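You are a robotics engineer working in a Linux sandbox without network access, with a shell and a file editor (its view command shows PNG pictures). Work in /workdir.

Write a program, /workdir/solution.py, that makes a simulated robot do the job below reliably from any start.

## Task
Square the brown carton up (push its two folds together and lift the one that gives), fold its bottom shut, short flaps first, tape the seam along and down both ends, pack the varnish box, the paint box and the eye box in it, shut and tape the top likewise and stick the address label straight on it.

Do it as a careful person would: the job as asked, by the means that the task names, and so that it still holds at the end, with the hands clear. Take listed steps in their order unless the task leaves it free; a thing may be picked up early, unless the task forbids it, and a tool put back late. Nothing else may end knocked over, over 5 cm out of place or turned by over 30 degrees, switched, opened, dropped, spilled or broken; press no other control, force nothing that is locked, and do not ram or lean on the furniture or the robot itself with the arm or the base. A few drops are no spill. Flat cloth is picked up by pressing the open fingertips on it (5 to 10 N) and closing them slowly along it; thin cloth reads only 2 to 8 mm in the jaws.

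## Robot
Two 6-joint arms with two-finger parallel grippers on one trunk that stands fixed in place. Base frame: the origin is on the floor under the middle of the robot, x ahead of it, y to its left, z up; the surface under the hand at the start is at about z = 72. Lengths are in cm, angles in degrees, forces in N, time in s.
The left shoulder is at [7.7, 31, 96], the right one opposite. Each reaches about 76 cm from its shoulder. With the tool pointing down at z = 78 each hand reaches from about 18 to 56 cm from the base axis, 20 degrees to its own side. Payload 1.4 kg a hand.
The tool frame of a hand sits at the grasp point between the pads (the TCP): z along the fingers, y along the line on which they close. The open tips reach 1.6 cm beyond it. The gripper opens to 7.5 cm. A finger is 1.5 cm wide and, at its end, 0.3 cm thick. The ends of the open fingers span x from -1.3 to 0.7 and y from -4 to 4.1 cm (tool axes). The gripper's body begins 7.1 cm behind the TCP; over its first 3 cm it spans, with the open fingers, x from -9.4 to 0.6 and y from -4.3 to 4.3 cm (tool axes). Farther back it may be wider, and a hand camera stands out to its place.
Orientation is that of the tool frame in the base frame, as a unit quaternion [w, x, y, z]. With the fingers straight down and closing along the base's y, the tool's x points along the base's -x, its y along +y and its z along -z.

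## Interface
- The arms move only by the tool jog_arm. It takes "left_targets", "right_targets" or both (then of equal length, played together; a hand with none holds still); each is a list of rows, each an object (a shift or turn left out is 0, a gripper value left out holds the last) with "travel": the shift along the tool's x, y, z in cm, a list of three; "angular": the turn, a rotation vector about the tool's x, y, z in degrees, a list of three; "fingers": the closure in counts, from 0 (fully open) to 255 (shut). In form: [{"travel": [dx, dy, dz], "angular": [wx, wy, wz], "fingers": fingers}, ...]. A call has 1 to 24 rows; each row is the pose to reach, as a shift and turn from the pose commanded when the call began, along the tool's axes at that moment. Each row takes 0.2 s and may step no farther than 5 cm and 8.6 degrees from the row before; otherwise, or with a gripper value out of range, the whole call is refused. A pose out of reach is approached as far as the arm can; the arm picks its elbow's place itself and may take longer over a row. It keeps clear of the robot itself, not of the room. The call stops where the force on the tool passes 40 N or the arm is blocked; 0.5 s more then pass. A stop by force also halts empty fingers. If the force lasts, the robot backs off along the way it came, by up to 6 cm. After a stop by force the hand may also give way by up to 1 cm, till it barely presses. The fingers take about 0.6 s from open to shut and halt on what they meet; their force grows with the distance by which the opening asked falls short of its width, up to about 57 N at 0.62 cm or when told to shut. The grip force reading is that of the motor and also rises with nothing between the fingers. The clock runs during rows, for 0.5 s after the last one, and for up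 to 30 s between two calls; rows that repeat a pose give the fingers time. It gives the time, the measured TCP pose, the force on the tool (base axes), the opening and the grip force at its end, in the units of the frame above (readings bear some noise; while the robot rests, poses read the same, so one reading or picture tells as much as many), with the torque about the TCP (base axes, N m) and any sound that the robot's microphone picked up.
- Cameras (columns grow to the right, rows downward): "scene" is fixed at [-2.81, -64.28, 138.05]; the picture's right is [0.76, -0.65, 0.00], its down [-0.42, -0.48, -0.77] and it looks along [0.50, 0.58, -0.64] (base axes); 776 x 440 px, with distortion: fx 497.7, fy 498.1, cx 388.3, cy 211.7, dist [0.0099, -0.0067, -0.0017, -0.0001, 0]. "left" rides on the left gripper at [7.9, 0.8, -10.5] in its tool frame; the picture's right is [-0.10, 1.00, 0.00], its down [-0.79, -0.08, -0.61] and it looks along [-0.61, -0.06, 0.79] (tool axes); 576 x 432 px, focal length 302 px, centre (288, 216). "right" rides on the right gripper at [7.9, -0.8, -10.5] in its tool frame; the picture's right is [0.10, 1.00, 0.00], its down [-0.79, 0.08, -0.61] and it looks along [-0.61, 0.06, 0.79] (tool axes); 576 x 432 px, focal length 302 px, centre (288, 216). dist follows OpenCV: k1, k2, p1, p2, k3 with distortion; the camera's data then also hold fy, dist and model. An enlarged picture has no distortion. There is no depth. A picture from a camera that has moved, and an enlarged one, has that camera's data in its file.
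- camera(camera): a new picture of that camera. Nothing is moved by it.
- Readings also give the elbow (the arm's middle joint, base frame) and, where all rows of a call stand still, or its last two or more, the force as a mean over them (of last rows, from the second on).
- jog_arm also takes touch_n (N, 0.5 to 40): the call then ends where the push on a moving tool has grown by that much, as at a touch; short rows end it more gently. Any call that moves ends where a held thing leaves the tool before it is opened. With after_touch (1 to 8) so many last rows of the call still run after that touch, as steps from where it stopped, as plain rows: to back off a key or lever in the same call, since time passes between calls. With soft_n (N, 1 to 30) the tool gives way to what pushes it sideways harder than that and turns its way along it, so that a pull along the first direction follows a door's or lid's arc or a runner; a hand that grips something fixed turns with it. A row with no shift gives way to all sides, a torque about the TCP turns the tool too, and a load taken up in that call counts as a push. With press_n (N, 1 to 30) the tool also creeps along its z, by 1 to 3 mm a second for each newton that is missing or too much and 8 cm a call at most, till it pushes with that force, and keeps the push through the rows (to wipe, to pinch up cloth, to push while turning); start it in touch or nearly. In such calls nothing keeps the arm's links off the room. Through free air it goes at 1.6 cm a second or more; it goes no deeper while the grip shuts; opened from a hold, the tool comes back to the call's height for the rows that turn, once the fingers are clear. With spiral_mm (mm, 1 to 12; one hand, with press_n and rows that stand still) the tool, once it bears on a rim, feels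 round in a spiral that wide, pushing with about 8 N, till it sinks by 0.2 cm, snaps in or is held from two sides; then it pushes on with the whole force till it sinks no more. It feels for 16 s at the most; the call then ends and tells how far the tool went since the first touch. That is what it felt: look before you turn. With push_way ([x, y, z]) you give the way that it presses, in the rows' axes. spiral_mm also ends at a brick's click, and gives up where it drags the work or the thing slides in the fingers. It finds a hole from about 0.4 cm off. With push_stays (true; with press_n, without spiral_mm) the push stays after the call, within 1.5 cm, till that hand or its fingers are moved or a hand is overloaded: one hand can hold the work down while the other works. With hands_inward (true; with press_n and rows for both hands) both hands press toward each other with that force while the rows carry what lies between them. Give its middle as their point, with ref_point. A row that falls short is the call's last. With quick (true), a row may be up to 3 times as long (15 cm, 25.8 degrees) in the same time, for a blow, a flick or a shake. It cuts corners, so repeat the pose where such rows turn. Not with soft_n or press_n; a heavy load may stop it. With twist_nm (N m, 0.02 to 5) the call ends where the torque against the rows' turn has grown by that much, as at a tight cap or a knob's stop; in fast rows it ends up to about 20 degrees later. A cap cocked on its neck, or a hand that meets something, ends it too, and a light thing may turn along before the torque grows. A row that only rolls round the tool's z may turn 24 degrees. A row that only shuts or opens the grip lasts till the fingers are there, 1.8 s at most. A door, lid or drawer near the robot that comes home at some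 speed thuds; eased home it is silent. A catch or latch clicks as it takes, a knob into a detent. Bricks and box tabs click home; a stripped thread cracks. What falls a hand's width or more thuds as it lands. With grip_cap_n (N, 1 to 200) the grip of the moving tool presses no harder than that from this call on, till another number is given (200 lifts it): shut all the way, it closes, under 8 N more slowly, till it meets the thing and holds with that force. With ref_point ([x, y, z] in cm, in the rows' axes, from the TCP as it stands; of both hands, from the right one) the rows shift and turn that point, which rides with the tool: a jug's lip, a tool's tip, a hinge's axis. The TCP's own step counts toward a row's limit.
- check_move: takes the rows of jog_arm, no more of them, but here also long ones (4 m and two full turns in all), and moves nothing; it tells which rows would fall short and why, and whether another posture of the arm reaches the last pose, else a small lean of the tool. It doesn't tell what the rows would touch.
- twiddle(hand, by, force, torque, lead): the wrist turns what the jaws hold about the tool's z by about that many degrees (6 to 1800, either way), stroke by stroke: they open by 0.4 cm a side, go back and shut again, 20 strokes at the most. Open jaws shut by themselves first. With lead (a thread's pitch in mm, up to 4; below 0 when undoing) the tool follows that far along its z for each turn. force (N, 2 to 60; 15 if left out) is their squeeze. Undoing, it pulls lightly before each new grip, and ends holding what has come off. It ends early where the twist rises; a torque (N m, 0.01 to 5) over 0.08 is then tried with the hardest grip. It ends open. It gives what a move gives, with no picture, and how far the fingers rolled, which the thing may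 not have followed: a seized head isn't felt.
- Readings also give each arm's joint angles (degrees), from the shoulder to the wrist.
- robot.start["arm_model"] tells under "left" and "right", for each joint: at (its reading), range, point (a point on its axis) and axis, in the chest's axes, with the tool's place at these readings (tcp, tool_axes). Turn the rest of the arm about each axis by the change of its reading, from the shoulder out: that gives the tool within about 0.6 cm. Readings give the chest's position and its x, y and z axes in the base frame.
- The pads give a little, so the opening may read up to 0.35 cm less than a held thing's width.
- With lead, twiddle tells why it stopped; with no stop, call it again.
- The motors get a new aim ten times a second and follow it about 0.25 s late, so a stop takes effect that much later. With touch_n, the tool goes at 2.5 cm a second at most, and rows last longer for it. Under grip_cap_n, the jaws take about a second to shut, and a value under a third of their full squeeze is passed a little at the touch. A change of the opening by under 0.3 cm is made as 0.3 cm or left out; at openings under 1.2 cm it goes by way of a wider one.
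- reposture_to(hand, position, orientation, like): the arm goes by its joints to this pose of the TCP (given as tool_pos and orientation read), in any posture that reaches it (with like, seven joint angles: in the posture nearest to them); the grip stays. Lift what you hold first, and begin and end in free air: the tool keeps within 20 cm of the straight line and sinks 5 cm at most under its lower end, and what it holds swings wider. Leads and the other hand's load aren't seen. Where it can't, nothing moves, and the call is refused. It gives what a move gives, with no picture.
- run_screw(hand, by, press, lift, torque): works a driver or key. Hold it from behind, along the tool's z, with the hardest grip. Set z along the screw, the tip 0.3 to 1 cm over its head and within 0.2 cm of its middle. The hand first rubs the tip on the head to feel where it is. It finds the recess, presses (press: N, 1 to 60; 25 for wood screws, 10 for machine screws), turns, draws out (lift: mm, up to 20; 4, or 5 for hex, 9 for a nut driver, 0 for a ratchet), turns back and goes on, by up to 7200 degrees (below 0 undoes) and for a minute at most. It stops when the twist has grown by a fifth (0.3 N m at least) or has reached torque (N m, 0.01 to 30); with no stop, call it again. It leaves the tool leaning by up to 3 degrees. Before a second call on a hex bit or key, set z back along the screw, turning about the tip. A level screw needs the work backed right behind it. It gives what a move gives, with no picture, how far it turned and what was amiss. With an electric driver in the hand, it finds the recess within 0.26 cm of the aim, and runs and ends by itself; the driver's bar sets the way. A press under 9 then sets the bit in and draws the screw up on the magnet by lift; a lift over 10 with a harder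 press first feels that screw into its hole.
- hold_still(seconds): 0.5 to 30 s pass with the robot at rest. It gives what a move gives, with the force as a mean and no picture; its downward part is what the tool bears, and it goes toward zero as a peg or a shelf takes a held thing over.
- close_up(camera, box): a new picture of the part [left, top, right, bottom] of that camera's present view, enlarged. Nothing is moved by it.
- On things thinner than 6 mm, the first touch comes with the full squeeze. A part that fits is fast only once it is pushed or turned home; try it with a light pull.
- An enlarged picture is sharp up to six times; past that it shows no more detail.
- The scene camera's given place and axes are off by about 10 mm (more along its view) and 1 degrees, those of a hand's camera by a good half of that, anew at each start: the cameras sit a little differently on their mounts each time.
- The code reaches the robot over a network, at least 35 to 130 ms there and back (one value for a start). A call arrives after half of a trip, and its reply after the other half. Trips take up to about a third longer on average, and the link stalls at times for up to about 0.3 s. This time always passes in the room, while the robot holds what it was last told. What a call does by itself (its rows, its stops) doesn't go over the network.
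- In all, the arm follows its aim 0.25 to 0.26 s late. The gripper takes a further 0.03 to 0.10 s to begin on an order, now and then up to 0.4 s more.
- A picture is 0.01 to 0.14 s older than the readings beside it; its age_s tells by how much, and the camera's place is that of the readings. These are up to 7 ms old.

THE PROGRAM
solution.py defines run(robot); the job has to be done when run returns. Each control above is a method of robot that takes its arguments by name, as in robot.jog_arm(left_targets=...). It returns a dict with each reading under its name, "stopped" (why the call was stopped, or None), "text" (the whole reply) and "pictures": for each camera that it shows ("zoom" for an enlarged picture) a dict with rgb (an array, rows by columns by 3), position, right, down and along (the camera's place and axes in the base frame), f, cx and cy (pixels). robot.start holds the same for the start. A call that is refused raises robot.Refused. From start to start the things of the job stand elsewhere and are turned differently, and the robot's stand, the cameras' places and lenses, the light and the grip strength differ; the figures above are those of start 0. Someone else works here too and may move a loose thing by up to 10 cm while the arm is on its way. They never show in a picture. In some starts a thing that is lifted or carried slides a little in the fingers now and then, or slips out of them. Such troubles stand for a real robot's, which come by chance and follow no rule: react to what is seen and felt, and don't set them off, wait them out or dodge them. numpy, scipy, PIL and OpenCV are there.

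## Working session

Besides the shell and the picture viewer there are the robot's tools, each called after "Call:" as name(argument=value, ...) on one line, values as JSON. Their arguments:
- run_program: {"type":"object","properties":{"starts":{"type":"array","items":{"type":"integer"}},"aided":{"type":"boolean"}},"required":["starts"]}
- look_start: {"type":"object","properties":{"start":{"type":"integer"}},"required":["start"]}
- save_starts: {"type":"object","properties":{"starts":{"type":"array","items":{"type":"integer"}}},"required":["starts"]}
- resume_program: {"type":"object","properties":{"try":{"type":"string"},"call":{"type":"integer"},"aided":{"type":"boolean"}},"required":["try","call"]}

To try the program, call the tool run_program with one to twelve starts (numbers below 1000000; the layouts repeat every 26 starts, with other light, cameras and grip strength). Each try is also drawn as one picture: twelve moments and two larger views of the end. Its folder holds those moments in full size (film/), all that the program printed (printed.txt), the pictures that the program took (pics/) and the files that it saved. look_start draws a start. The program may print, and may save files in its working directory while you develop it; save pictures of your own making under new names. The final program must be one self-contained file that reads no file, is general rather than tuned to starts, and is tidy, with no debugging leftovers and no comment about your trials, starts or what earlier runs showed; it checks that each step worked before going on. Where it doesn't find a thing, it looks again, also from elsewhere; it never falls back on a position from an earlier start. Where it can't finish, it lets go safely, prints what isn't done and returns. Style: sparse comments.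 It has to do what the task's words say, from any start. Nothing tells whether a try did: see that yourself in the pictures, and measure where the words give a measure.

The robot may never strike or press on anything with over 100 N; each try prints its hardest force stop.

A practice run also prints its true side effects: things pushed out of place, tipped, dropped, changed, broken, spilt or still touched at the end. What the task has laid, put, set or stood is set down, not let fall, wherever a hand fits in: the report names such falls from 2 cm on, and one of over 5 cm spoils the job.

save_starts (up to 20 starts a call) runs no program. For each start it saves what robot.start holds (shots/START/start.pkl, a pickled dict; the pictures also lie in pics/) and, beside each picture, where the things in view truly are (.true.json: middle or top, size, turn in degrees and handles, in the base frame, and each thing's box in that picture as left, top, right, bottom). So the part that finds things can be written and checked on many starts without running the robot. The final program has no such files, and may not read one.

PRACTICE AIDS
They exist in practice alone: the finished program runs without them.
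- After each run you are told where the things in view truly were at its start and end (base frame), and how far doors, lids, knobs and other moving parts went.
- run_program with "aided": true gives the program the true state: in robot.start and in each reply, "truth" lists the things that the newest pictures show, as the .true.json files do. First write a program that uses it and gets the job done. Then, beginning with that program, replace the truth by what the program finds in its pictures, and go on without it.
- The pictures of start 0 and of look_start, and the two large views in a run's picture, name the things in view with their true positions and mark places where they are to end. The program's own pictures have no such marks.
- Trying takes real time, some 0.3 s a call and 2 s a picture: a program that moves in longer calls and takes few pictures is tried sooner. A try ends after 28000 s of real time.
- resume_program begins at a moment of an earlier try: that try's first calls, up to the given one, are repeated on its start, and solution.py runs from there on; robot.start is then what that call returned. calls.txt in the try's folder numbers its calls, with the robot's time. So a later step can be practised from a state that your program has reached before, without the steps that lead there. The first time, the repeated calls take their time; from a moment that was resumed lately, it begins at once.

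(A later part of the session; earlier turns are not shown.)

```bash
cd /workdir && cat src/l_job.py src/k_label.py; cat tools/ed.py
```

```text
# ----------------------------------------------------------------- the job

class Job(Labeller):
    def withdraw(self, hand):
        """Take a hand a little way out of whatever it is doing, in the direction with the most room."""
        arm = self.arms[hand]
        ways = vec(*grid((-1, 0, 1), (-1, 0, 1), (0.3, 1, 2.5)))
        q, room = inverse(hand, shifted(arm.at, unit(ways)[:, None] * vec(1.5, 3.5, 6, 9)[:, None]))
        free = np.minimum(clearance(hand, q, arm.gap, self.obstacles() + self.other(hand), load=arm.load), 4).sum(1)
        best = np.argmax(free + unit(ways)[:, 2] - 99 * (room.min(1) < 0))
        self.line({hand: arm.at})
        if room[best].min() >= 0:
            self.line({hand: forward(hand, q[best, -1])}, step=1.5)
        self.resync(hand)

    def let_go(self):
        """Put down what the hands hold, and take them clear."""
        for h in HANDS:
            self.withdraw(h)
        for h, arm in self.arms.items():
            if arm.held:
                self.put(h, arm.held.taken_from)
            self.park(h)

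    def recover(self):
        self.let_go()
        if self.carton:
            self.look(*HINGES)
        for thing in self.things.values():
            if self.surveyed and thing.at is None and thing.inside is None and not (thing is self.flat and self.carton):
                self.seek(thing)

    def attempt(self, step):
        """Do a step, and after any trouble take stock and do the rest of it. Gives the trouble that stayed, if any."""
        trouble = None
        for _ in range(9):
            try:
                if trouble:
                    print(f'Taking stock, because {trouble}.')
                    self.recover()
                step()
                return None
            except Exception as why:
                if not isinstance(why, Halt): raise  # dev
                trouble = why
        return trouble

    def steps(self):
        return [('find the things', self.survey), ('square the carton up', self.square_up), ('stand it bottom up', self.stand_square),
                ('shut and tape the bottom', self.seal), ('turn it over', self.turn_over), ('pack the boxes', self.pack),
                ('shut and tape the top', self.seal), ('stick the label on', self.label), ('put the tape gun back', self.return_gun)]


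def run(robot):
    job = Job(robot)
    steps = job.steps()
    for k, (_, step) in enumerate(steps):
        trouble = job.attempt(step)
        if trouble:
            print(f'Not done, because {trouble}:', '; '.join(name for name, _ in steps[k:]))
            break
    trouble = job.attempt(job.let_go)
    if trouble:
        print(f'The hands are not clear, because {trouble}.')


# --------------------------------------------------------------- labelling

LENGTH, WIDTH = 11.4, 7.6
LAYING_DIP = 25
LAYING = np.array([(0, 0, 10), (2.2, 0, 7), (2.2, 0, 5.8), (0.9, 0, 3.8), (0.2, 0, 2), (0, 0, 0.7)])  # lets the free end stay where it lands
LEAVING = np.array([(0, 0, 1.1), (-3.5, 0, 1.3), (-5, 0, 5)])


def pinch(dip, roll):
    """A grip on the label's end in the label's frame, with one finger above the other, dipping by an angle."""
    return tip_at(vec(1.9 - LENGTH / 2, 0, 0), rot(Y, dip - 90) @ DOWN @ rot(Z, roll))


def label_faces(frames, sag):
    """The label's thirds, the second and the last of which hang down more and more."""
    T, faces = frames @ pose(-LENGTH / 2 * X), []
    for bend in (1, 0.5, 0):
        faces.append(apply(T[:, None], cuboid((0, -WIDTH / 2, 0), (LENGTH / 3, WIDTH / 2, 0))[5]))
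        T = T @ pose(LENGTH / 3 * X, rot(Y, bend * sag))
    return np.stack(faces, 1), 1 + np.arange(3) / 99


def label_place(carton, roll):
    """The cost and the label's frame for the half of the top where it is laid more easily with this roll."""
    places = carton.rim @ flat(vec(-3, 3), 0, -90, 0.05)
    cost = strain('left', places[:, None] @ shifted(pinch(LAYING_DIP, roll), np.concatenate([LAYING, LEAVING])))[1] + (0, 0.5)
    return cost.min(), places[cost.argmin()]


class Labeller(Packer):
    pinched = None  # the roll of the left hand while it holds the label
    label_at = None

    def see_label(self, frame, sag, spread):
        """The label's frame near this one, or None, and the views from above that it is sought in."""
        self.travel('right', self.gaze('right', frame[:3, 3], self.obstacles() + self.other('right'), 65, 28, heading(frame[:3, 0])), self.obstacles(), 7.5)
        self.left.load = []
        frames, views = lambda P: frame @ flat(P[:, 0], P[:, 1], P[:, 2], 0), [self.picture(c) for c in ('right', 'scene')]
        P, area, like = fit(views, lambda P: label_faces(frames(P), P[:, 3]), [('white', 'grey dark')] * 3, (0, 0, 0, sag), spread)
        print('  label', P, area, like)  # dev
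        return frames(P[None])[0] if area > 40 and like > 0.3 else None, views

    def plan_peeling(self, carton):
        """With the carton standing so: a score, the left hand's poses in the feeder's frame, and its roll."""
        dip, roll = grid(np.arange(0, 46, 5), (90, 270))
        grips = pose(vec(-2.6, 0, 7.6)) @ pinch(dip, roll)
        paths = np.stack([grips @ pose(-5 * Z), grips, shifted(grips, vec(-2, 0, 2)), shifted(grips, vec(-4, 0, 9))], 1)
        cost = (dip / 12) ** 2 + [3 * label_place(carton, r)[0] for r in roll]
        i, score = best_path(dict(left=self.feeder.at @ paths), cost, 3, [], self.clutter() + carton.blocks(), margin=1.5)
        return score, paths[i], roll[i]

    def peel_label(self):
        """Pinch the label's free end and draw it off the feeder. The carton is set aside first where that helps."""
        out, y, yaw = grid(np.arange(5.0), np.arange(-24.0, -17), (10.0, 15, 20))
        aside = self.station(self.fold_place['x'] + out, y, yaw, (out / 2) ** 2 + ((y + 21) / 3) ** 2 + ((yaw - 15) / 5) ** 2, 16, {})
        for _ in range(4):
            if self.plan_peeling(replace(self.carton, **aside))[0] + 4 < self.plan_peeling(self.carton)[0]:
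                self.move_to(aside)
            _, path, roll = self.plan_peeling(self.carton)
            self.left.point = TIP
            self.go('left', self.feeder.at @ path[0], 3)
            if self.still_there('left', self.feeder):
                break
        before, on, pulled, lifted = self.feeder.at @ path
        self.line({'left': before})
        self.line({'left': on}, step=1, rest=1)
        self.grip('left', 0, 6, grip_cap_n=15)
        self.pinched = roll
        self.line({'left': pulled}, step=0.7)
        self.line({'left': lifted}, step=1)

    def wiper(self, goal, spots, avoid):
        """The right hand's pose as a function of its fingertips' place over the label."""
        Rs = leanings(np.arange(8, 41, 8), 20, 30)
        paths = np.stack([goal @ tip_at(vec(*p), Rs, END) for p in spots], 1)
        cost = (Rs[:, 0, 0] * 3) ** 2 + 4 * norm(Rs[:, :, 2] - unit(vec(-0.4, 0, -1)))
        R = Rs[self.choose('right', paths, cost, 0, self.clutter() + avoid, self.carton.blocks(), 1.5)]
        self.right.point = END
        return lambda *p: goal @ tip_at(vec(*p), R, END)

    def lay_label(self):
        """Lay the label on the carton from its free end on, and press that down before the left hand lets go. Gives its frame."""
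        arm, roll = self.left, self.pinched
        goal = label_place(self.carton, roll)[1]
        arm.load = carried([(vec(0, y, 0), vec(4, y, -3), 2) for y in (-2, 2)], pinch(0, roll))
        self.go('left', goal @ shifted(pinch(LAYING_DIP, roll), LAYING[0]), pace=0.6)
        seen, views = self.see_label(arm.at @ inv(pinch(0, roll)), 14, (0.6, 0.6, 4, 6))
        if seen is None:
            self.pinched = None
            raise Halt('the label is not in the fingers')
        self.glance(views)
        down = pinch(LAYING_DIP, roll) @ inv(pinch(0, roll)) @ inv(seen) @ arm.at
        over = lambda *d: {'left': goal @ shifted(down, vec(*d))}
        wiper = self.wiper(goal, ((4.5, 0, 5), (4.5, 0, 0), (0, 0, 0)), swept('left', [goal @ down], 1.5))
        for d in LAYING:
            self.line(over(*d), step=0.7)
        self.pinched = None
        self.travel('right', wiper(4.5, 0, 5), self.obstacles(), 0)
        for x in (4.5, 2.2, 0):
            self.line({'right': wiper(x, 0, 1.5)}, step=1)
            self.line({'right': wiper(x, 0, 0)}, {'right': -6 * Z}, step=1, rest=2)
        self.line(over(*LEAVING[0]), gaps={'left': 1.4}, rest=3)
        self.line(over(*LEAVING[1]), step=0.6)
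        self.line({**over(*LEAVING[2]), 'right': wiper(1, 0, 5)}, step=1)
        return goal

    def rub(self, label):
        """Rub the label down all over, while the left hand keeps the carton from sliding."""
        spot = self.carton.rim @ flat(-1.2 * apply(inv(self.carton.rim), label[:3, 3])[0], 8.5, -90, 0)
        Rs = rot(Y, np.repeat((30, 45), 2) - 90) @ DOWN @ rot(Z, (90, 270) * 2)
        paths = np.stack([spot @ tip_at(z * Z, Rs) for z in (5, 0.2)], 1)
        above, on = paths[self.choose('left', paths, joint_steps(self.left.q, inverse('left', paths[:, 0])[0]) / 9, 0, self.clutter())]
        path = vec((4.6, -4.6, -4.6, 4.6, 4.6, -4.6), np.repeat((2.4, 0, -2.4), 2), 0)
        wiper = self.wiper(label, [path[0] + 5 * Z, *path], swept('left', [on]))
        self.bring(dict(left=above, right=wiper(*path[0] + 5 * Z)), dict(left=0, right=0))
        self.line(dict(left=on, right=wiper(*path[0])), dict(left=-9 * Z, right=-6 * Z), step=1, rest=1)
        for a, b in zip(path, path[1:]):
            push = {'right': 2 * label[:3, :3] @ unit(b - a) - 6 * Z}
            self.line({'right': wiper(*a)}, push)
            self.line({'right': wiper(*b)}, push, step=1, rest=1)
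            print('   rub', b, apply(inv(label), self.right.tip))  # dev
        self.line(dict(left=on, right=wiper(*path[-1])))
        self.line(dict(left=above, right=wiper(*path[-1] + 5 * Z)), step=1.5)

    def label(self):
        if self.label_at is None:
            if self.pinched is None:
                self.peel_label()
            self.label_at = self.lay_label()
        seen = self.see_label(self.label_at, 0, (1, 1, 4, 0))[0]
        if seen is None:
            raise Halt('the label is not to be seen on the carton')
        self.rub(seen)
        if abs(wrap(heading(seen[:3, 0]) - self.carton.yaw - 90, 180)) > 6:
            print('The label is not quite straight.')
def sub(f,a,b,n=1):
    f=f if '/' in f or f=='dev.py' else __import__('glob').glob('/workdir/src/'+f[0]+'_*')[0]
    s=open(f).read(); assert s.count(a)==n,(f,a[:80],s.count(a)); open(f,'w').write(s.replace(a,b))
def cut(f,a,b,new):
    """replace from the start of a up to (not including) b; b=None: to the end"""
    f=f if '/' in f or f=='dev.py' else __import__('glob').glob('/workdir/src/'+f[0]+'_*')[0]
    s=open(f).read(); assert s.count(a)==1,(f,a,s.count(a)); i=s.index(a); j=len(s) if b is None else s.index(b,i+1)
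    open(f,'w').write(s[:i]+new+s[j:])
```

```bash
cd /workdir && grep -n "Halt" src/a_kin.py src/b_plan.py src/c_rig.py && sed -n '/def choose/,/^    def [a-z]*(self/p' src/c_rig.py | head -30 && cat src/f_world.py && sed -n '/^GUN_/,/^def make_feeder/p' src/e_fit.py | head -90
```

```text
src/a_kin.py:18:class Halt(Exception):
src/c_rig.py:36:            raise Halt(f'the {thing.name} has slipped out of the fingers')
src/c_rig.py:69:            raise Halt(f'the {self.hand} hand cannot reach its work')
src/c_rig.py:89:            raise Halt(f'the robot refused: {why}') from why
src/c_rig.py:141:            raise Halt(f'the {hand} hand cannot reach its work')
src/c_rig.py:150:            raise Halt(f'the {hand} hand was stopped on its way')
    def choose(self, hand, paths, cost, gap, avoid, work=(), margin=2.5):
        best, score = best_path({hand: paths}, cost, gap, avoid, work, self.arms[hand].load, margin)
        if score >= OUT_OF_REACH:
            raise Halt(f'the {hand} hand cannot reach its work')
        return best

    def travel(self, hand, T, avoid, gap=None, pace=1.0):


# --------------------------------------------------------------- the world

# Joint angles from which a hand's camera looks over the table with the arm well above it.
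SURVEY = [(55, -50, 150, 44, 114, 81), (20, -45, 125, 45, 76, 99), (-1, 30, 70, 70, 36, 89), (-12, 42, 45, 79, 45, 94), (17, 33, 47, 73, 111, -83),
          (20, 9, 80, 76, 91, -87), (36, 1, 142, -13, 129, -65), (-18, -6, 136, 12, 31, -58), (-33, -11, 140, 30, 38, -55), (10, -15, 110, 60, 90, 10),
          (-25, -10, 105, 65, 90, -10)]
REST = vec(-35, -25, 110, 70, 90, 0)
UNSEEN = [block(pose(vec(60, 0, 76)), (100, 200, 14)), block(pose(vec(80, 0, 86)), (60, 200, 28)), block(pose(vec(80, 0, 80)), (72, 200, 20))]
GAZE = pose(vec(7.9, 0, -10.5), rot(Y, -17))


class World(Rig):
    """The robot with what it knows of the table."""

    def __init__(self, robot):
        super().__init__(robot)
        self.things, self.carton = things(), None
        self.surveyed = self.sealed = False
        self.gun, self.feeder, self.flat = (self.things[n] for n in ('tape gun', 'label feeder', 'flat carton'))
        self.boxes = [self.things[n] for n in BOXES]
        self.overhead = vec(*robot.start['pictures']['scene']['position'])

    def shot(self, camera):
        return View(camera, self.call('camera', camera=camera)['pictures'][camera], self.arms)

    def picture(self, camera, screened=True):
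        view = self.shot(camera).place(self.mounts, [t.outline for t in (self.carton, self.feeder) if screened and t and t.at is not None])
        view.grey = self.greys[camera]
        return view

    def clutter(self, *but):
        """Everything on the table except the opened carton, and what lies on the next table."""
        return [b for t in self.things.values() if t.at is not None and t not in but for b in t.blocks()] + [block(flat(50, self.side + 44, 0), (100, 60, 10))]

    def obstacles(self, *but):
        return self.clutter(*but) + (self.carton.blocks() if self.carton else [])

    def ruled_out(self, thing):
        return self.obstacles(thing) + [block(pose(vec(self.edge - 50, 0, TABLE)), (98, 300, 60))]

    def park(self, hand):
        self.travel(hand, forward(hand, REST), self.obstacles())

    def bring(self, goals, gaps):
        """The hands to their poses, in an order in which neither is in the other's way."""
        room = {h: clearance(h, inverse(h, T)[0], gaps[h], self.other(h)) for h, T in goals.items()}
        order = sorted(goals, key=room.get, reverse=True)
        if room[order[0]] < 2:
            self.park(OTHER[order[0]])
        for h in order:
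            self.travel(h, goals[h], self.obstacles(), gaps[h])

    def survey(self):
        """Calibrate the arms by the cameras and find the things of the job."""
        views = []
        self.travel('left', forward('left', REST), UNSEEN)
        for h in ('right', 'left'):
            for q in SURVEY:
                self.travel(h, forward(h, vec(*q)), UNSEEN)
                views.append(self.shot(h))
            self.travel(h, forward(h, REST), UNSEEN)
        views.append(self.shot('scene'))
        own = {c: [v for v in views if v.camera == c] for c in (*HANDS, 'scene')}
        self.mounts = dict({h: (own[h][0].mount, pose()) for h in HANDS}, scene=(None, pose()))
        points = calibrate([v.place(self.mounts) for v in views], self.mounts)
        self.greys = {c: table_grey([v.place(self.mounts) for v in own[c]]) for c in own}
        for v in views:
            v.grey = self.greys[v.camera]
        self.edge, self.side = table_edges(views)
        high = points[(np.abs(points - vec(72, -15, 90.5)) < (28, 45, 9.5)).all(1)]
        for name, thing in self.things.items():
            spot = np.median(high, 0) if name == 'leaflet' and len(high) > 5 else None
            if not thing.find(views, self.ruled_out(thing), 0.6, spot):
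                self.search(thing, 0.6)
        level = levelling(np.array([t.at[:3, 3] for n, t in self.things.items() if n != 'leaflet']))
        ERRORS.update({h: (level @ base, zero) for h, (base, zero) in ERRORS.items()})
        self.mounts['scene'] = None, inv(views[-1].reported) @ level @ views[-1].pose
        for thing in self.things.values():
            T = level @ thing.at
            thing.at = flat(*T[:2, 3], heading(T[:3, 0]))
        self.surveyed = True

    def gaze(self, hand, target, avoid, height=60, away=38, side=None):
        """A pose from which the hand's camera sees the target past the fingers."""
        way, rise, roll, far = grid(np.arange(0, 360, 20), np.arange(15, 90, 10), np.arange(0, 360, 30), (away, away + 5))
        out = rot(Z, way) @ rot(Y, -rise) @ X
        poses = pose(target + far[:, None] * out, axes(-out, -Z + 0 * out) @ rot(Z, roll)) @ inv(GAZE)
        q = inverse(hand, poses)[0]
        off = wrap(way - heading(SHOULDER[hand] - target)) / 30 if side is None else wrap(way - side) / 12
        cost = ((rise - height) / 12) ** 2 + (off * cos(rise)) ** 2 + (q[:, 5] / 50) ** 2
        return poses[self.choose(hand, poses[:, None], cost + joint_steps(self.arms[hand].q, q) / 20, 7.5, avoid, margin=5)]

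    def search(self, thing, lift=0.0):
        """Look for a thing from more and more places."""
        views, thing.at = [self.picture('scene')], None
        for x, y in ((42, 14), (42, -48), (42, -16), (50, 28), (52, -2), (30, 22), (30, -5), (52, -58)):
            hand = HANDS[y < -10]
            self.park(OTHER[hand])
            self.travel(hand, self.gaze(hand, vec(x, y, TABLE), self.obstacles() + UNSEEN[:1], 70), self.obstacles())
            views.append(self.picture(hand))
            if thing.find_any_way_up(views, self.ruled_out(thing), lift) and (thing.taken_from is None or self.examine(thing)):
                return
        raise Halt(f'the {thing.name} is not to be found')

    def examine(self, thing):
        """See from close by, from above and from its side, how a thing lies. True if it was found."""
        place, spot, across, views = thing.at[:3, 3], apply(thing.at, thing.sign[0]), thing.at[:3, 1], []
        hand = HANDS[int(place[1] < -10)]
        self.park(OTHER[hand])
        for height, side in ((85, None), (50, heading(across * (across @ (SHOULDER[hand] - place))))):
            self.travel(hand, self.gaze(hand, place, self.obstacles(), height, 36, side), self.obstacles(), 7.5)
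            views.append(self.picture(hand))
        thing.at = None
        views.append(self.picture('scene'))
        return any(thing.find_any_way_up(views, self.ruled_out(thing), 0, near) for near in (spot, None))

    def views_of(self, target):
        """Pictures of a place by all three cameras."""
        sight = lambda eye, radius: [rod_block(eye + unit(target - eye) * 6, target, radius)]
        avoid = self.obstacles() + sight(self.overhead, 4)
        right = self.gaze('right', target, avoid, 78)
        left = self.gaze('left', target, avoid + swept('right', [right], 7.5) + sight(apply(right, GAZE[:3, 3]), 5), 50)
        self.bring(dict(left=left, right=right), dict(left=0, right=0))
        return [self.picture(c) for c in (*HANDS, 'scene')]

    def look(self, *flaps, rivals=()):
        """Measure the carton, with those of its flaps that may have moved. It may also stand as one of the rivals."""
        for reach in (1, 2, 3.5):
            if reach != 2:
                views = self.views_of(self.carton.middle[:3, 3] + 4 * Z)
            place = dict(x=1.5 * reach, y=1.5 * reach, yaw=5 * reach)
            guesses = [self.carton, *rivals]
            if self.carton == self.carton.closed:
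                carton, like, area = self.carton.fitted(views, place)
                guesses = [replace(carton, near=45, far=45)] * bool(flaps and not self.sealed and np.sum(carton.tape_shown(views)[4:-4] > TAPED) < 5)
            if guesses:
                spreads = dict(place, **dict.fromkeys(flaps, 22), **dict(skew=6 * reach) if not self.carton.lower else {})
                carton, like, area = max((c.fitted(views, spreads) for c in guesses), key=lambda found: found[1] * found[2])
            if like > (0.3 if carton == carton.closed else 0.5) and area > 150:
                moved = apart(carton.at, self.carton.at)[0]
                if moved < 2.5 * reach or reach > 3:
                    self.carton = carton
                    return carton
                self.carton = replace(self.carton, x=carton.x, y=carton.y, yaw=carton.yaw) if carton.lying == self.carton.lying else carton
        raise Halt('the carton is not where it should be')

    def glance(self, views=None):
        """Make sure, with the cameras where they are, that the carton has not been moved. Gives its frame as they see it."""
        carton, like, area = self.carton.fitted(views or [self.picture(c) for c in (*HANDS, 'scene')], dict(x=2, y=2, yaw=4))
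        if area < 150:
            return self.carton.at
        if like < 0.25 or norm(vec(*apart(self.carton.at, carton.at)) / (2, 8)) > 1:
            raise Halt('the carton has been moved')
        return carton.at
GUN_RODS = [(vec(3.4, 0.8, 2.9), vec(1.6, 0.4, 2.9), 2.9), (vec(-14.5, -1.7, 2.9), vec(-2.5, -1.7, 2.9), 1.9), (vec(8, -2.5, 2.9), vec(13, -4.5, 2.9), 2.6),
            *((vec(3.4 + 3 * cos(a), 0.8 + 3 * sin(a), 2.9), vec(3.4 + 3 * cos(a + 120), 0.8 + 3 * sin(a + 120), 2.9), 2.9) for a in (0, 120, 240))]
GUN_BOUNDS = [bound((-15.35, -3, 0), (-2, -0.5, 4.8)), bound((-2, -4.7, 0), (8.9, 6.25, 5.8)), bound((8, -6.25, 0), (15.35, -1, 5.8))]
ROLL = [disc(3.4, 0.8, 0.6, -5.45), disc(3.4, 0.8, 5.3, 5.45)]
HANDLE = cuboid((-15.35, -2.8, 1), (-2.5, -0.65, 4.7))
# From the inside outward: the roll, the roller and the tape between them; the handle; the roll's faces; the roller's ends; the plate.
GUN_PARTS = [([np.concatenate(ROLL), np.concatenate([disc(14.1, -5, z, 1.25) for z in (0.6, 5.3)]), vec(*np.repeat([(8.2, 13), (3.4, -5.6)], 2, 1), (0.6, 5.3, 5.3, 0.6))],
              'orange', 'shade card rust'), ([np.concatenate([HANDLE[1, ::-1], HANDLE[0]])], 'red', 'rust'), (ROLL, 'orange red', 'shade card rust'),
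             ([disc(14.1, -5, 0.3, -1.25), disc(14.1, -5, 5.5, 1.25)], 'dark', 'grey'),
             ([vec((-4.8, -3.2, 4.3, 13.8, 12.8), (-2.5, 2.6, 3.2, -4.4, -5.5), 0)], 'wall floor', 'grey dark shade white orange card')]
GUN_RESTS = dict(plate=(0, 0), roll=(-90, 21), back=(180, 0), blade=(90, 7))  # by what it lies on: its roll about its length, and its pitch


def resting(roll, pitch):
    """The pose in which the gun, turned so, touches the table."""
    T = pose(R=rot(Y, -pitch) @ rot(X, roll))
    hull = np.concatenate([*(face for part in GUN_PARTS for face in part[0]), disc(3.4, 0.8, 5.8, 1)])
    return shifted(T, -apply(T[..., None, :, :], hull)[..., 2:].min(-2) * Z)


def make_gun(rest='plate'):
    body, on_edge = resting(*GUN_RESTS[rest]), rest in ('roll', 'blade')
    bounds, hub = [(body @ T, size) for T, size in GUN_BOUNDS], apply(body, (3.4, 0.8, 2.9))
    outline = np.concatenate([apply(T, corners(-size / 2, size / 2)) for T, size in bounds])
    parts = [([apply(body, face) for face in faces], *colour) for faces, *colour in GUN_PARTS]
    return Thing('tape gun', outline.min(0) * (1, 1, 0), outline.max(0), parts, (hub, 4), (0, 180), bounds, mark=('orange red',), rest=rest, width=3.7 if on_edge else 2.16,
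                 opening=5.5 + 1.5 * on_edge, squeeze=200, weight=5.4, rods=carried(GUN_RODS, inv(body)), top=hub + vec((0, -2.4), 0, 5.4 if on_edge else 2.4))


def things():
    slope = pose(vec(-9.65, 0, 0), rot(Y, 26.8))
    found = [Thing('flat carton', (-12.55, -18.1, 0), (12.55, 18.1, 1.2), [(cuboid((-12.55, -18.1, 0), (12.55, 18.1, 1.05)), 'card')], ((0, 0, 1), 8), (0, 50)),
             Thing('leaflet', (-9.65, -21, 0), (9.65, 21, 26.5), [(apply(slope, cuboid((0, -21, 0), (0, 21, 29.7))[:1]), 'white', 'card wall orange shade')],
                   ((-3, 0, 13), 8), (0, 30), [(slope @ pose(vec(3, 0, 13)), (9, 43, 34))]),
             Thing('label feeder', (-8.3, -6, 0), (5.9, 6, 7.5), [(cuboid((-5, -6, 0), (5.9, 6, 7.3)), 'dark', 'white'),
                                                                 (cuboid((-8.3, -3.8, 7.5), (3.1, 3.8, 7.5))[5:], 'white', 'grey dark')], ((0, 0, 3), 4), (0, 50)),
             make_gun(), *map(make_box, BOXES)]
    return {t.name: t for t in found}


def table_edges(views):
    """The x of the table's front edge and the y of its left one, by their wooden trim."""
    xs, ys = np.arange(10, 62, 0.5), np.arange(-60, 56, 0.5)
    points = vec(*np.meshgrid(xs, ys, indexing='ij'), TABLE)
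    wood, seen = np.zeros((2, len(xs), len(ys)))
    for v in views:
        tone, ok = v.sample(tones(v.rgb) - v.grey, points)
        wood, seen = wood + ok * np.clip((tone[..., 0] - tone[..., 1]) / 0.6, 0, 1), seen + ok
    wood = wood / np.maximum(seen, 1)
    front = (wood[:-3] - wood[3:])[:66, ys < 25].mean(1).argmax()
    left = (wood[:, 3:] - wood[:, :-3])[front + 6:front + 40, ys[3:] > 20].mean(0).argmax()
    return xs[front] - 0.5, 21 + left / 2


def levelling(places):
    """The motion that brings the plane through the things' feet to the table's height."""
    middle = places.mean(0)
    A = np.concatenate([vec(1, *(places - middle)[:, :2].T), np.diag([0, 12, 12])])
    rise, by_x, by_y = np.linalg.lstsq(A, np.r_[places[:, 2] - TABLE, 0, 0, 0], rcond=None)[0]
    return pose(middle) @ motion(vec(0, 0, -rise, *np.degrees([-by_y, by_x, 0]))) @ pose(-middle)


# Each wall's upper crease: its place from the middle of the tube, the way inward, and half its length.
HINGES = dict(near=(-7.7, 0, 5.1, 0, 10.5), far=(7.7, 0, 5.1, 180, 10.5), left=(0, 10.7, 4.7, -90, 7.5), right=(0, -10.7, 4.7, 90, 7.5))
FLAP = 7.5
MOST_FOLDED = dict(near=60, far=60, left=100, right=100)  # as they rest without tape
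LANE = np.concatenate([vec(0, -10.9, np.arange(-4, -0.9)), vec(0, np.arange(-9.5, 10), 0.2), vec(0, 10.9, np.arange(-1, -4.1, -1))])
TAPED = 0.2


@dataclass(frozen=True)
class Carton:
    """The opened carton. It stands on its lower flaps, or lies with its upper flaps toward the robot. Flap angles count from open."""
    x: float
    y: float
    yaw: float
    skew: float = 0.0
    near: float = 0.0
    far: float = 0.0
    left: float = 0.0
    right: float = 0.0
    lower: float = 0.0
    lying: bool = False

    @property
    def at(self):
        return flat(self.x, self.y, self.yaw)

    @property
    def middle(self):
```

```bash
cd /workdir && sed -n 1,215p src/e_fit.py; cat /tmp/t2.py; cat tools/dry.py | head -50
```

```text
# ----------------------------------------------------------- model fitting

# Log red over green, log blue over green and log brightness, against the table's grey; then their spreads.
COLOURS = dict(card=(0.21, -0.33, -0.2, 0.06, 0.09, 0.5), purple=(0.22, 0.45, -0.1, 0.12, 0.2, 0.5), salmon=(0.38, -0.17, 0.05, 0.1, 0.07, 0.4),
               teal=(-0.55, 0.03, -0.1, 0.22, 0.05, 0.5), red=(0.95, -0.15, -0.6, 0.2, 0.15, 0.5), orange=(0.45, -0.75, -0.4, 0.12, 0.2, 0.5),
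               white=(0.02, -0.06, 0.5, 0.06, 0.08, 0.14), dark=(-0.04, 0.03, -1.1, 0.12, 0.12, 0.35), grey=(0, 0, -0.1, 0.06, 0.08, 0.25),
               wall=(0.07, -0.24, 0.35, 0.04, 0.08, 0.3), floor=(0.08, -0.38, -0.4, 0.04, 0.1, 0.4), green=(-0.19, -0.18, -0.1, 0.06, 0.07, 0.4),
               blue=(-0.28, 0.17, -0.1, 0.08, 0.06, 0.4), shade=(0.3, -0.55, -1.5, 0.06, 0.1, 0.45), rust=(0.45, -0.27, -0.55, 0.07, 0.07, 0.4))
LIGHT_INSIDE = np.float32((0.07, -0.2, -1))


def tones(rgb):
    L = np.log(rgb.astype(np.float32) + 6)
    return np.stack([L[..., 0] - L[..., 1], L[..., 2] - L[..., 1], L.mean(-1)], -1)


def table_grey(views):
    points = vec(*grid(np.arange(30, 64, 1.5), np.arange(-66, 36, 1.5), [TABLE]))
    seen = np.concatenate([values[ok] for values, ok in (v.sample(tones(v.rgb), points) for v in views)])
    grey = np.median(seen, 0) * Z
    for reach in (0.2, 0.12, 0.08):
        near = seen[norm((seen - grey) * (1, 1, 0.2)) < reach]
        grey = np.median(near, 0) if len(near) > 20 else grey
    return grey.astype(np.float32)


def likeness(tone, colours, unsure=''):
    """From 1 where a pixel has one of the colours to -1 where it has another, but 0 for the unsure ones."""
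    cost = {n: (((tone - np.float32(c[:3])) / np.float32(c[3:])) ** 2).sum(-1) for n, c in COLOURS.items()}
    own = np.min([cost.pop(n) for n in colours.split()], 0)
    rival = np.minimum(np.min(list(cost.values()), 0), 14)
    odds = np.clip((rival - own) / 4, -1, 1)
    for n in unsure.split():
        odds = np.where(cost[n] <= rival, np.maximum(odds, 0), odds)
    return odds


def total(image, mask):
    return cv2.sumElems(cv2.copyTo(image, mask))[0]


class Patch:
    """The part of a view round some points, at about `grain` cm a pixel, ready to score outlines against. Each face has its colour."""

    def __init__(self, view, points, colours, grain):
        px, depth = view.project(points)
        self.view, self.zoom = view, max(1, round(grain * view.f / max(np.median(depth), 10)))
        size = np.array(view.free.shape[::-1])
        self.low = np.clip(px.min(0) - 6, 0, size - 4 * self.zoom).astype(int)
        self.size = np.maximum((np.minimum(px.max(0) + 6, size) - self.low) // self.zoom, 4).astype(int)
        (u0, v0), (u1, v1) = self.low, self.low + self.size * self.zoom
        shrink = lambda image: cv2.resize(image[v0:v1, u0:u1].astype(np.float32), self.size, interpolation=cv2.INTER_AREA)
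        tone, free = tones(cv2.GaussianBlur(shrink(view.rgb), (0, 0), 0.6)), shrink(view.free & (view.screen > np.median(depth))) > 0.99
        self.cm = self.zoom * np.median(depth) / view.f
        self.odds = [(np.float32(likeness(tone - view.grey, *colour) * free), np.resize(np.uint8([0] + [c == colour for c in colours]), 256)) for colour in dict.fromkeys(colours)]
        self.free, self.edges = free.astype(np.float32), []
        for axis in (0, 1):
            step = norm(np.diff(tone, axis=axis))
            step = step / (0.02 + cv2.GaussianBlur(step, (0, 0), 2.5))
            self.edges.append((step - cv2.GaussianBlur(step, (0, 0), 5) - 0.1) * (free[1:] & free[:-1] if axis == 0 else free[:, 1:] & free[:, :-1]))

    def drawn(self, faces, ranks):
        """Maps of face numbers for N sets of faces. Faces seen from behind come first, then those seen from outside."""
        px = ((self.view.project(faces)[0] - self.low + 0.5) / self.zoom - 0.5) * 16
        facing = np.sign((np.cross(faces[:, :, 1] - faces[:, :, 0], faces[:, :, 2] - faces[:, :, 1]) * (self.view.pose[:3, 3] - faces[:, :, 0])).sum(-1))
        for polygons, order in zip(np.clip(px, -1e6, 1e6).round().astype(np.int32), np.argsort(facing * ranks, 1).tolist()):
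            ids = np.zeros(self.size[::-1], np.uint8)
            for k in order:
                cv2.fillConvexPoly(ids, cv2.convexHull(polygons[k]), k + 1, cv2.LINE_8, 4)
            yield ids

    def score(self, faces, ranks):
        return np.array([self.like(ids) + 0.5 * self.cm * (total(self.edges[0], ids[1:] ^ ids[:-1]) + total(self.edges[1], ids[:, 1:] ^ ids[:, :-1]))
                         for ids in self.drawn(faces, ranks)])

    def like(self, ids):
        return sum(total(odds, cv2.LUT(ids, own)) for odds, own in self.odds) * self.cm ** 2

    def areas(self, faces, ranks):
        """How many square cm of a model are in view, and the sum of their likeness."""
        ids = next(self.drawn(faces, ranks))
        return vec(total(self.free, ids) * self.cm ** 2, self.like(ids))


def fit(views, model, colours, guess, spread, grains=(0.6, 0.15), tries=300, scan=()):
    """The parameters with which a model best matches the views, the area of it in view and its mean likeness there."""
    rng = np.random.default_rng(0)
    guess, spread = np.array(guess, float), np.array(spread, float)
    best, cloud = guess, guess + spread * rng.uniform(-2, 2, (tries, len(guess)))
    for grain in grains:
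        points = model(cloud[:100])[0].reshape(-1, 3)
        points = np.concatenate([points + d for d in corners((-1, -1, -1), (1, 1, 1))])
        patches = [Patch(v, points, colours, grain) for v in views]

        def scores(P):
            shape = model(P)
            return sum(p.score(*shape) for p in patches) - 0.5 * (((P - guess) / np.maximum(spread, 1e-9)) ** 2).sum(1)

        for turn in range(8):
            cloud = np.concatenate([cloud, [best, guess]])
            elite = cloud[np.argsort(-scores(cloud))[:14]]
            best = elite[0]
            if turn == 3:
                for k in scan:
                    row = np.tile(best, (41, 1))
                    row[1:, k] = guess[k] + spread[k] * np.linspace(-2, 2, 40)
                    moved = row[scores(row).argmax()] - best
                    best, elite = best + moved, elite + moved
            a, b = elite[rng.integers(0, 14, (2, 70))]
            cloud = elite[rng.integers(0, 3 + 4 * (turn < 2), 70)] + rng.uniform(0.2, 0.9, (70, 1)) * (a - b)
            cloud += rng.normal(size=cloud.shape) * np.minimum(spread, 6 * grain * 0.7 ** turn * steps(model, best)) * rng.uniform(0, 0.5, (70, 1))
        cloud = best + rng.normal(size=cloud.shape) * np.minimum(spread, 0.7 * grain * steps(model, best))
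    area, like = sum(p.areas(*model(best[None])) for p in patches)
    return best, area, like / max(area, 1)


def steps(model, x):
    """For each parameter, the change that moves the model's outline by 1 cm."""
    faces = model(x + np.eye(len(x) + 1, len(x)) * 0.01)[0]
    return 0.01 / np.maximum(norm(faces[:-1] - faces[-1]).max((1, 2)), 1e-6)


def showing(views, point, count):
    """The views that show the surroundings of a point best."""
    around = point + corners((-3, -3, 0), (3, 3, 2))
    worth = [v.sample(v.free, around)[1].mean() ** 2 * v.f * (v.pose[2, 3] - point[2]) / norm(v.pose[:3, 3] - point) ** 2 for v in views]
    return [views[i] for i in np.argsort(worth)[::-1][:count] if worth[i] > 0]


def locate(views, colour, height, radius, ruled_out=()):
    """The places on the table where the views agree most on a colour, the likeliest first."""
    points = vec(*np.meshgrid(np.arange(10.0, 82), np.arange(-80.0, 55), indexing='ij'), TABLE + height)
    votes, seen = np.zeros((2,) + points.shape[:2])
    for v in views:
        tone, ok = v.sample(tones(v.rgb) - v.grey, points)
        votes, seen = votes + ok * (likeness(tone, *colour) + 0.5), seen + ok
    votes = cv2.GaussianBlur(votes / (seen + 0.5) * (distance(points[:, :, None], 0, ruled_out) > 0), (0, 0), radius)
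    peaks = (votes == cv2.dilate(votes, np.ones((4 * radius + 1,) * 2, np.uint8))) & (votes >= votes.max() - 0.6 * abs(votes.max()))
    return points[peaks][np.argsort(-votes[peaks])[:3]]


# ------------------------------------------------------------------ shapes

def placed(T, faces):
    return faces @ np.swapaxes(T[:, None, :3, :3], -1, -2) + T[:, None, None, :3, 3]


def cuboid(low, high):
    return corners(low, high)[np.array([(0, 1, 3, 2), (4, 6, 7, 5), (0, 4, 5, 1), (2, 3, 7, 6), (0, 2, 6, 4), (1, 5, 7, 3)])]


def disc(x, y, z, radius):
    """A face that looks up, or down if the radius is negative."""
    around = np.arange(0, 360, 15) * np.sign(radius)
    return vec(x + radius * cos(around), y + radius * sin(around), z)


def bound(low, high):
    return pose((vec(*low) + high) / 2), vec(*high) - low


class Thing:
    """A rigid thing, in a frame on the table under it: coloured parts to know it by, and bounds to keep off."""

    def __init__(self, name, low, high, parts=(), sign=None, yaws=None, bounds=None, **handling):
        self.name, self.low, self.high, self.sign, self.yaws = name, vec(*low), vec(*high), sign, yaws
        vars(self).update(dict(mark=parts and parts[0][1:]), **handling)
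        self.bounds = bounds or [bound(low, high)]
        faces, self.colours = [face for p in parts for face in p[0]], [p[1:] for p in parts for _ in p[0]]
        self.faces = np.array([np.resize(face, (max(map(len, faces)), 3)) for face in faces])
        self.area = max((cv2.contourArea(cv2.convexHull(np.float32(face[:, :2]))) for face in faces), default=0)
        self.at = self.quality = self.taken_from = self.home = self.inside = None

    def model(self, frames):
        return lambda P: (placed(frames(P), self.faces), 1 + np.arange(len(self.faces)) / 99)

    def blocks(self):
        return [block(self.at @ T, size) for T, size in self.bounds]

    @property
    def outline(self):
        return apply(self.at, corners(self.low, self.high))

    def gaps(self, frames, blocks):
        """How far it would stand from the blocks in each of these frames."""
        outline = vec(*grid(*(np.linspace(a, b, math.ceil((b - a) / 2.5) + 1) for a, b in zip(self.low[:2], self.high[:2])), [self.high[2] / 2]))
        return distance(apply(frames[:, None], outline), 0, blocks)

    def match(self, views, frames, guess, spread, least, share=0.4):
        P, area, like = fit(views, self.model(frames), self.colours, guess, spread)
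        found = area > share * self.area and like > least
        if found:
            self.at, self.quality = frames(P[None])[0], (area, like)
        return found

    def find(self, views, others=(), lift=0.0, spot=None):
        """Look for it all over the table. True if it was found."""
        (x, y, height), radius = self.sign
        frames = lambda P: flat(P[:, 0], P[:, 1], P[:, 2], TABLE + P[:, 3]) @ pose(vec(-x, -y, 0))
        least = 0.2
        for spot in locate(views, self.mark, height, radius, others) if spot is None else [spot]:
            shown = showing(views, spot, 7)
            if shown and self.match(shown, frames, (*spot[:2], self.yaws[0], 0), (radius / 2, radius / 2, self.yaws[1] / 2, lift), least):
                least = self.quality[1]
        return least > 0.2

    def find_any_way_up(self, views, others, lift, spot=None):
        """Like find, but a thing that has fallen may lie on another side."""
        if self.taken_from is None:
            return self.find(views, others, lift)
        forms = [make_box(self.name, on_edge) for on_edge in (False, True)] if self.name in BOXES else map(make_gun, GUN_RESTS)
        found = [form for form in forms if form.find(views, others, 0, spot)]
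        G['forms'] = found  # dev
from sim import *
class S(Sim):
    def still_there(s,*a): return True
    def examine(s,t):
        r=s.want;home=t.home;at=t.at;vars(t).update(vars(make_gun(r)),home=home);t.at=at;print('   now',r,at[:2,3],round(heading(at[:3,0])),'slid'*any('slide' in x[0] for x in s.trace));s.trace=[];return True
    def turn_gun(s,r): s.want=r;super().turn_gun(r)
    def grip(s,h,gap,*a,**k): s.arms[h].gap=max(gap,s.gun.width);return True
for rest,x,y,yaw in (('back',65,-52,130),('back',46,-68,96),('roll',36,-38,250),('roll',60,-45,10),('blade',50,-62,180)):
    g=state('098_start210',67);g.__class__=S;home=g.gun.home
    for h in HANDS: g.arms[h].q=g.arms[h].angles=g.arms[h].sent=REST
    vars(g.gun).update(vars(make_gun(rest)),home=home);g.gun.at=flat(x,y,yaw);print(rest,x,y,yaw);t0=time.time()
    try: g.ready_gun();print('   ready',g.gun.at[:2,3],round(heading(g.gun.at[:3,0])),'%.0fs'%(time.time()-t0))
    except Halt as e:
        import traceback;print('   HALT',e,[f.name for f in traceback.extract_tb(e.__traceback__)][-5:],g.gun.at is not None and g.gun.at[:2,3])
"""dry.py layouts [v]: kinematic dry run of solution.py (hands go exactly to their aims) to catch Halts."""
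import os;os.environ['OMP_NUM_THREADS']=os.environ['OPENBLAS_NUM_THREADS']='1'
import sys,pickle,json,glob,traceback,time,types
from multiprocessing import Pool
src=open('/workdir/solution.py').read()
def one(s):
    start=pickle.load(open(f'/workdir/shots/{s}/start.pkl','rb'));start.pop('truth',None)
    os.makedirs(f'/tmp/dry{s}',exist_ok=True);os.chdir(f'/tmp/dry{s}')
    for f in glob.glob('*'): os.remove(f)
    mod=types.ModuleType('sol');sys.modules['sol']=mod;M=vars(mod);M['DRY']=True;exec(compile(src,'/workdir/solution.py','exec'),M)
    n=[0,0,0];np=M['np']
    def call(self,name,**a):
        n[0]+=1;M['G']['n']+=1;n[1]+=len(a.get('left_targets') or a.get('right_targets') or [])
        for h,arm in self.arms.items():
            arm.angles=arm.q
            for r in a.get(h+'_targets',[]):
                if 'fingers' in r: arm.gap=max(7.5*(1-r['fingers']/255),arm.held.width if arm.held else M['G'].get('width',0))
        M['G']['width']=0
        return dict(stopped=None,text='')
    M['Rig'].call=call
    def picture(self,*a,**k):
        n[2]+=1;return types.SimpleNamespace(grey=0)
    M['World'].picture=picture
    old=M['Mover'].still_there
    og=M['Rig'].grip
    def still(self,hand,thing): n[2]+=2;M['G'].update({'thing':thing} if hasattr(thing,'width') else {});return True
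    def grip(self,hand,gap,*a,**k):
        if gap==0 and 'thing' in M['G']: M['G']['width']=M['G'].pop('thing').width
        return og(self,hand,gap,*a,**k)
    M['Mover'].still_there=still;M['Rig'].grip=grip
    def survey(g):
        F,g.edge,g.side=pickle.load(open('/workdir/cache/layouts.pkl','rb'))[s]
        for k,T in F.items(): g.things[k].at=T@M['pose']((0,-7.5*(k=='flat carton'),0))
        for a in g.arms.values(): a.angles=M['REST'];a.restart()
    M['World'].survey=survey
    for k,f in M.get('DRY_PATCHES',{}).items(): setattr(M['Job'],k,f)
    t=time.time()
    M['run'](types.SimpleNamespace(start=start,Refused=Exception))
    out=open('out.txt').read().splitlines()
    if len(sys.argv)<3: out=[l for l in out if l.startswith(('  score','  lack','HALT','TROUBLE','CRASH')) and 'ZeroDiv' not in l or 'slide' in l]
    return f'--- {s} calls {n[0]} rows {n[1]} pics {n[2]} cpu {time.time()-t:.0f}\n'+'\n'.join(l[:220] for l in out)
L=range(26) if sys.argv[1]=='all' else [int(x)%26 for x in sys.argv[1].split(',')]
with Pool(2,maxtasksperchild=1) as p:
    for r in p.imap(one,L): print(r.strip(),flush=True)
```

```bash
cd /workdir && sed -n 215,250p src/e_fit.py; sed -n 14,24p src/a_kin.py; grep -n "def best_path" -A28 src/b_plan.py; sed -n 20,75p src/c_rig.py
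```

```text
        G['forms'] = found  # dev
        if found:
            vars(self).update(vars(max(found, key=lambda form: np.prod(form.quality))), taken_from=self.taken_from, home=self.home)
        return bool(found)

    def track(self, views):
        """Look for it near where it was."""
        last = self.at
        return self.match(views, lambda P: last @ flat(*P.T, 0), (0, 0, 0), (1.5, 1.5, 8), 0.25, 0.2)


BOXES = {'varnish box': ('purple', 10.5, 4.3, 4.3), 'paint box': ('salmon rust', 9, 5, 3.2), 'eye box': ('teal', 6.2, 4, 2.8)}


def make_box(name, on_edge=False):
    colour, length, width, height = BOXES[name]
    if on_edge:
        width, height = height, width
    low, high = vec(-length / 2, -width / 2, 0), vec(length / 2, width / 2, height)
    rods = [(vec(1.5 - length / 2, 0, height / 2), vec(length / 2 - 1.5, 0, height / 2), width / 2 + 0.3)]
    return Thing(name, low, high, [(cuboid(low, high), colour, 'white wall grey floor')], ((0, 0, height * 0.7), 2), (0, 90),
                 width=width, opening=width + 2.4, grip_height=max(2.6, height - 1.1), squeeze=10, weight=0.5, rods=rods, top=vec(0, (0, -1, 1), height))


GUN_RODS = [(vec(3.4, 0.8, 2.9), vec(1.6, 0.4, 2.9), 2.9), (vec(-14.5, -1.7, 2.9), vec(-2.5, -1.7, 2.9), 1.9), (vec(8, -2.5, 2.9), vec(13, -4.5, 2.9), 2.6),
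            *((vec(3.4 + 3 * cos(a), 0.8 + 3 * sin(a), 2.9), vec(3.4 + 3 * cos(a + 120), 0.8 + 3 * sin(a + 120), 2.9), 2.9) for a in (0, 120, 240))]
GUN_BOUNDS = [bound((-15.35, -3, 0), (-2, -0.5, 4.8)), bound((-2, -4.7, 0), (8.9, 6.25, 5.8)), bound((8, -6.25, 0), (15.35, -1, 5.8))]
ROLL = [disc(3.4, 0.8, 0.6, -5.45), disc(3.4, 0.8, 5.3, 5.45)]
HANDLE = cuboid((-15.35, -2.8, 1), (-2.5, -0.65, 4.7))
# From the inside outward: the roll, the roller and the tape between them; the handle; the roll's faces; the roller's ends; the plate.
GUN_PARTS = [([np.concatenate(ROLL), np.concatenate([disc(14.1, -5, z, 1.25) for z in (0.6, 5.3)]), vec(*np.repeat([(8.2, 13), (3.4, -5.6)], 2, 1), (0.6, 5.3, 5.3, 0.6))],
              'orange', 'shade card rust'), ([np.concatenate([HANDLE[1, ::-1], HANDLE[0]])], 'red', 'rust'), (ROLL, 'orange red', 'shade card rust'),
             ([disc(14.1, -5, 0.3, -1.25), disc(14.1, -5, 5.5, 1.25)], 'dark', 'grey'),
             ([vec((-4.8, -3.2, 4.3, 13.8, 12.8), (-2.5, 2.6, 3.2, -4.4, -5.5), 0)], 'wall floor', 'grey dark shade white orange card')]
GUN_RESTS = dict(plate=(0, 0), roll=(-90, 21), back=(180, 0), blade=(90, 7))  # by what it lies on: its roll about its length, and its pitch

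OTHER = dict(left='right', right='left', near='far', far='near')
TABLE = 72.0


class Halt(Exception):
    """A step cannot be finished."""


# ---------------------------------------------------------------- geometry

def vec(*parts):
89:def best_path(paths, cost, gap, avoid, work=(), load=(), margin=2.5):
90-    """Of the candidate paths (by hand, N x M poses), the one that best joins low cost with reach and clearance, and its score."""
91-    solved = {h: strain(h, poses) for h, poses in paths.items()}
92-    score = cost + sum(more for _, more in solved.values())
93-    best, least = 0, np.inf
94-    order = np.argsort(score)
95-    for first in range(0, min(len(order), 3000), 100):
96-        batch = order[first:first + 100]
97-        if score[batch[0]] >= least:
98-            break
99-        total = score[batch] + sum(crowding(clearance(h, q[batch], gap, avoid, work, load).min(1), margin) for h, (q, _) in solved.items())
100-        if total.min() < least:
101-            best, least = batch[total.argmin()], total.min()
102-    return best, least
103-
104-
105-def swept(hand, poses, gap=0.0, load=()):
106-    return [b for q in inverse(hand, np.array(poses))[0] for b in arm_blocks(hand, q, gap, load)]
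107-
108-
109-def leanings(tilts, step=30, roll_step=20):
110-    """Tool orientations that lean from straight down."""
111-    tilt, way, roll = grid(tilts, np.arange(0, 360, step), np.arange(0, 360, roll_step))
112-    keep = (tilt > 0) | (way == 0)
113-    return (rot(Z, way) @ rot(Y, -tilt) @ rot(Z, roll - way) @ DOWN)[keep]
114-
115-
116-def joint_steps(a, b):
117-    return np.max(np.abs(b - a) / (4.5, 4.5, 4.5, 7, 7, 9), -1)
        self.restart()

    def empty(self):
        self.held, self.load, self.weight = None, [], 0.0
        self.point = self.weight_at = TIP

    def take(self, thing, grip):
        """Note that the hand holds a thing, with this pose in the thing's frame."""
        self.held, self.grip, self.weight = thing, grip, thing.weight
        self.load = carried(thing.rods, grip)
        self.weight_at = (self.load[0][0] + self.load[0][1]) / 2

    def check_hold(self):
        thing = self.held
        if thing and self.gap < thing.width - 0.9:
            self.empty()
            raise Halt(f'the {thing.name} has slipped out of the fingers')

    def read(self, reading):
        h = self.hand
        self.reported = pose(reading[h + '_tool_pos'], Rotation.from_quat(reading[h + '_orientation'], scalar_first=True).as_matrix())
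        self.angles = ideal_inverse(h, self.reported)[0]
        self.gap = reading[h + '_finger_gap']

    def restart(self, trailing=False):
        """Go on from where the arm is. After a stop, its command lies there too; after falling short, a little ahead."""
        self.q, self.sent = self.angles, self.angles + (self.lead(self.angles) if trailing else 0)
        self.force, self.drag = NO_FORCE, np.zeros(6)

    @property
    def at(self):
        return forward(self.hand, self.angles)

    @property
    def aim(self):
        return forward(self.hand, self.q)

    @property
    def tip(self):
        return apply(self.at, self.point)

    def lead(self, q):
        reach = norm((chain(self.hand, q)[1][4] - SHOULDER[self.hand])[:2])
        friction = vec(0.25, 0.02 * reach, 0.62, 0.5, 0.38, 0.36)
        return friction * self.drag + vec(0, 0.05, -0.2, 0, 0, 0) + leverage(self.hand, q, self.weight_at) @ Z * self.weight / STIFFNESS

    def command(self, T, force):
        q, room = inverse(self.hand, T)
        if room < -2.6:
            raise Halt(f'the {self.hand} hand cannot reach its work')
        self.drag = np.clip(self.drag + (q - self.q) / 0.12, -1, 1)
        self.q, self.force = q, force
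        q = np.clip(q + self.lead(q) + leverage(self.hand, q, self.point) @ force / STIFFNESS, LOW + 0.3, HIGH - 0.3)
        q[2] = max(q[2], 26)
        return q
```

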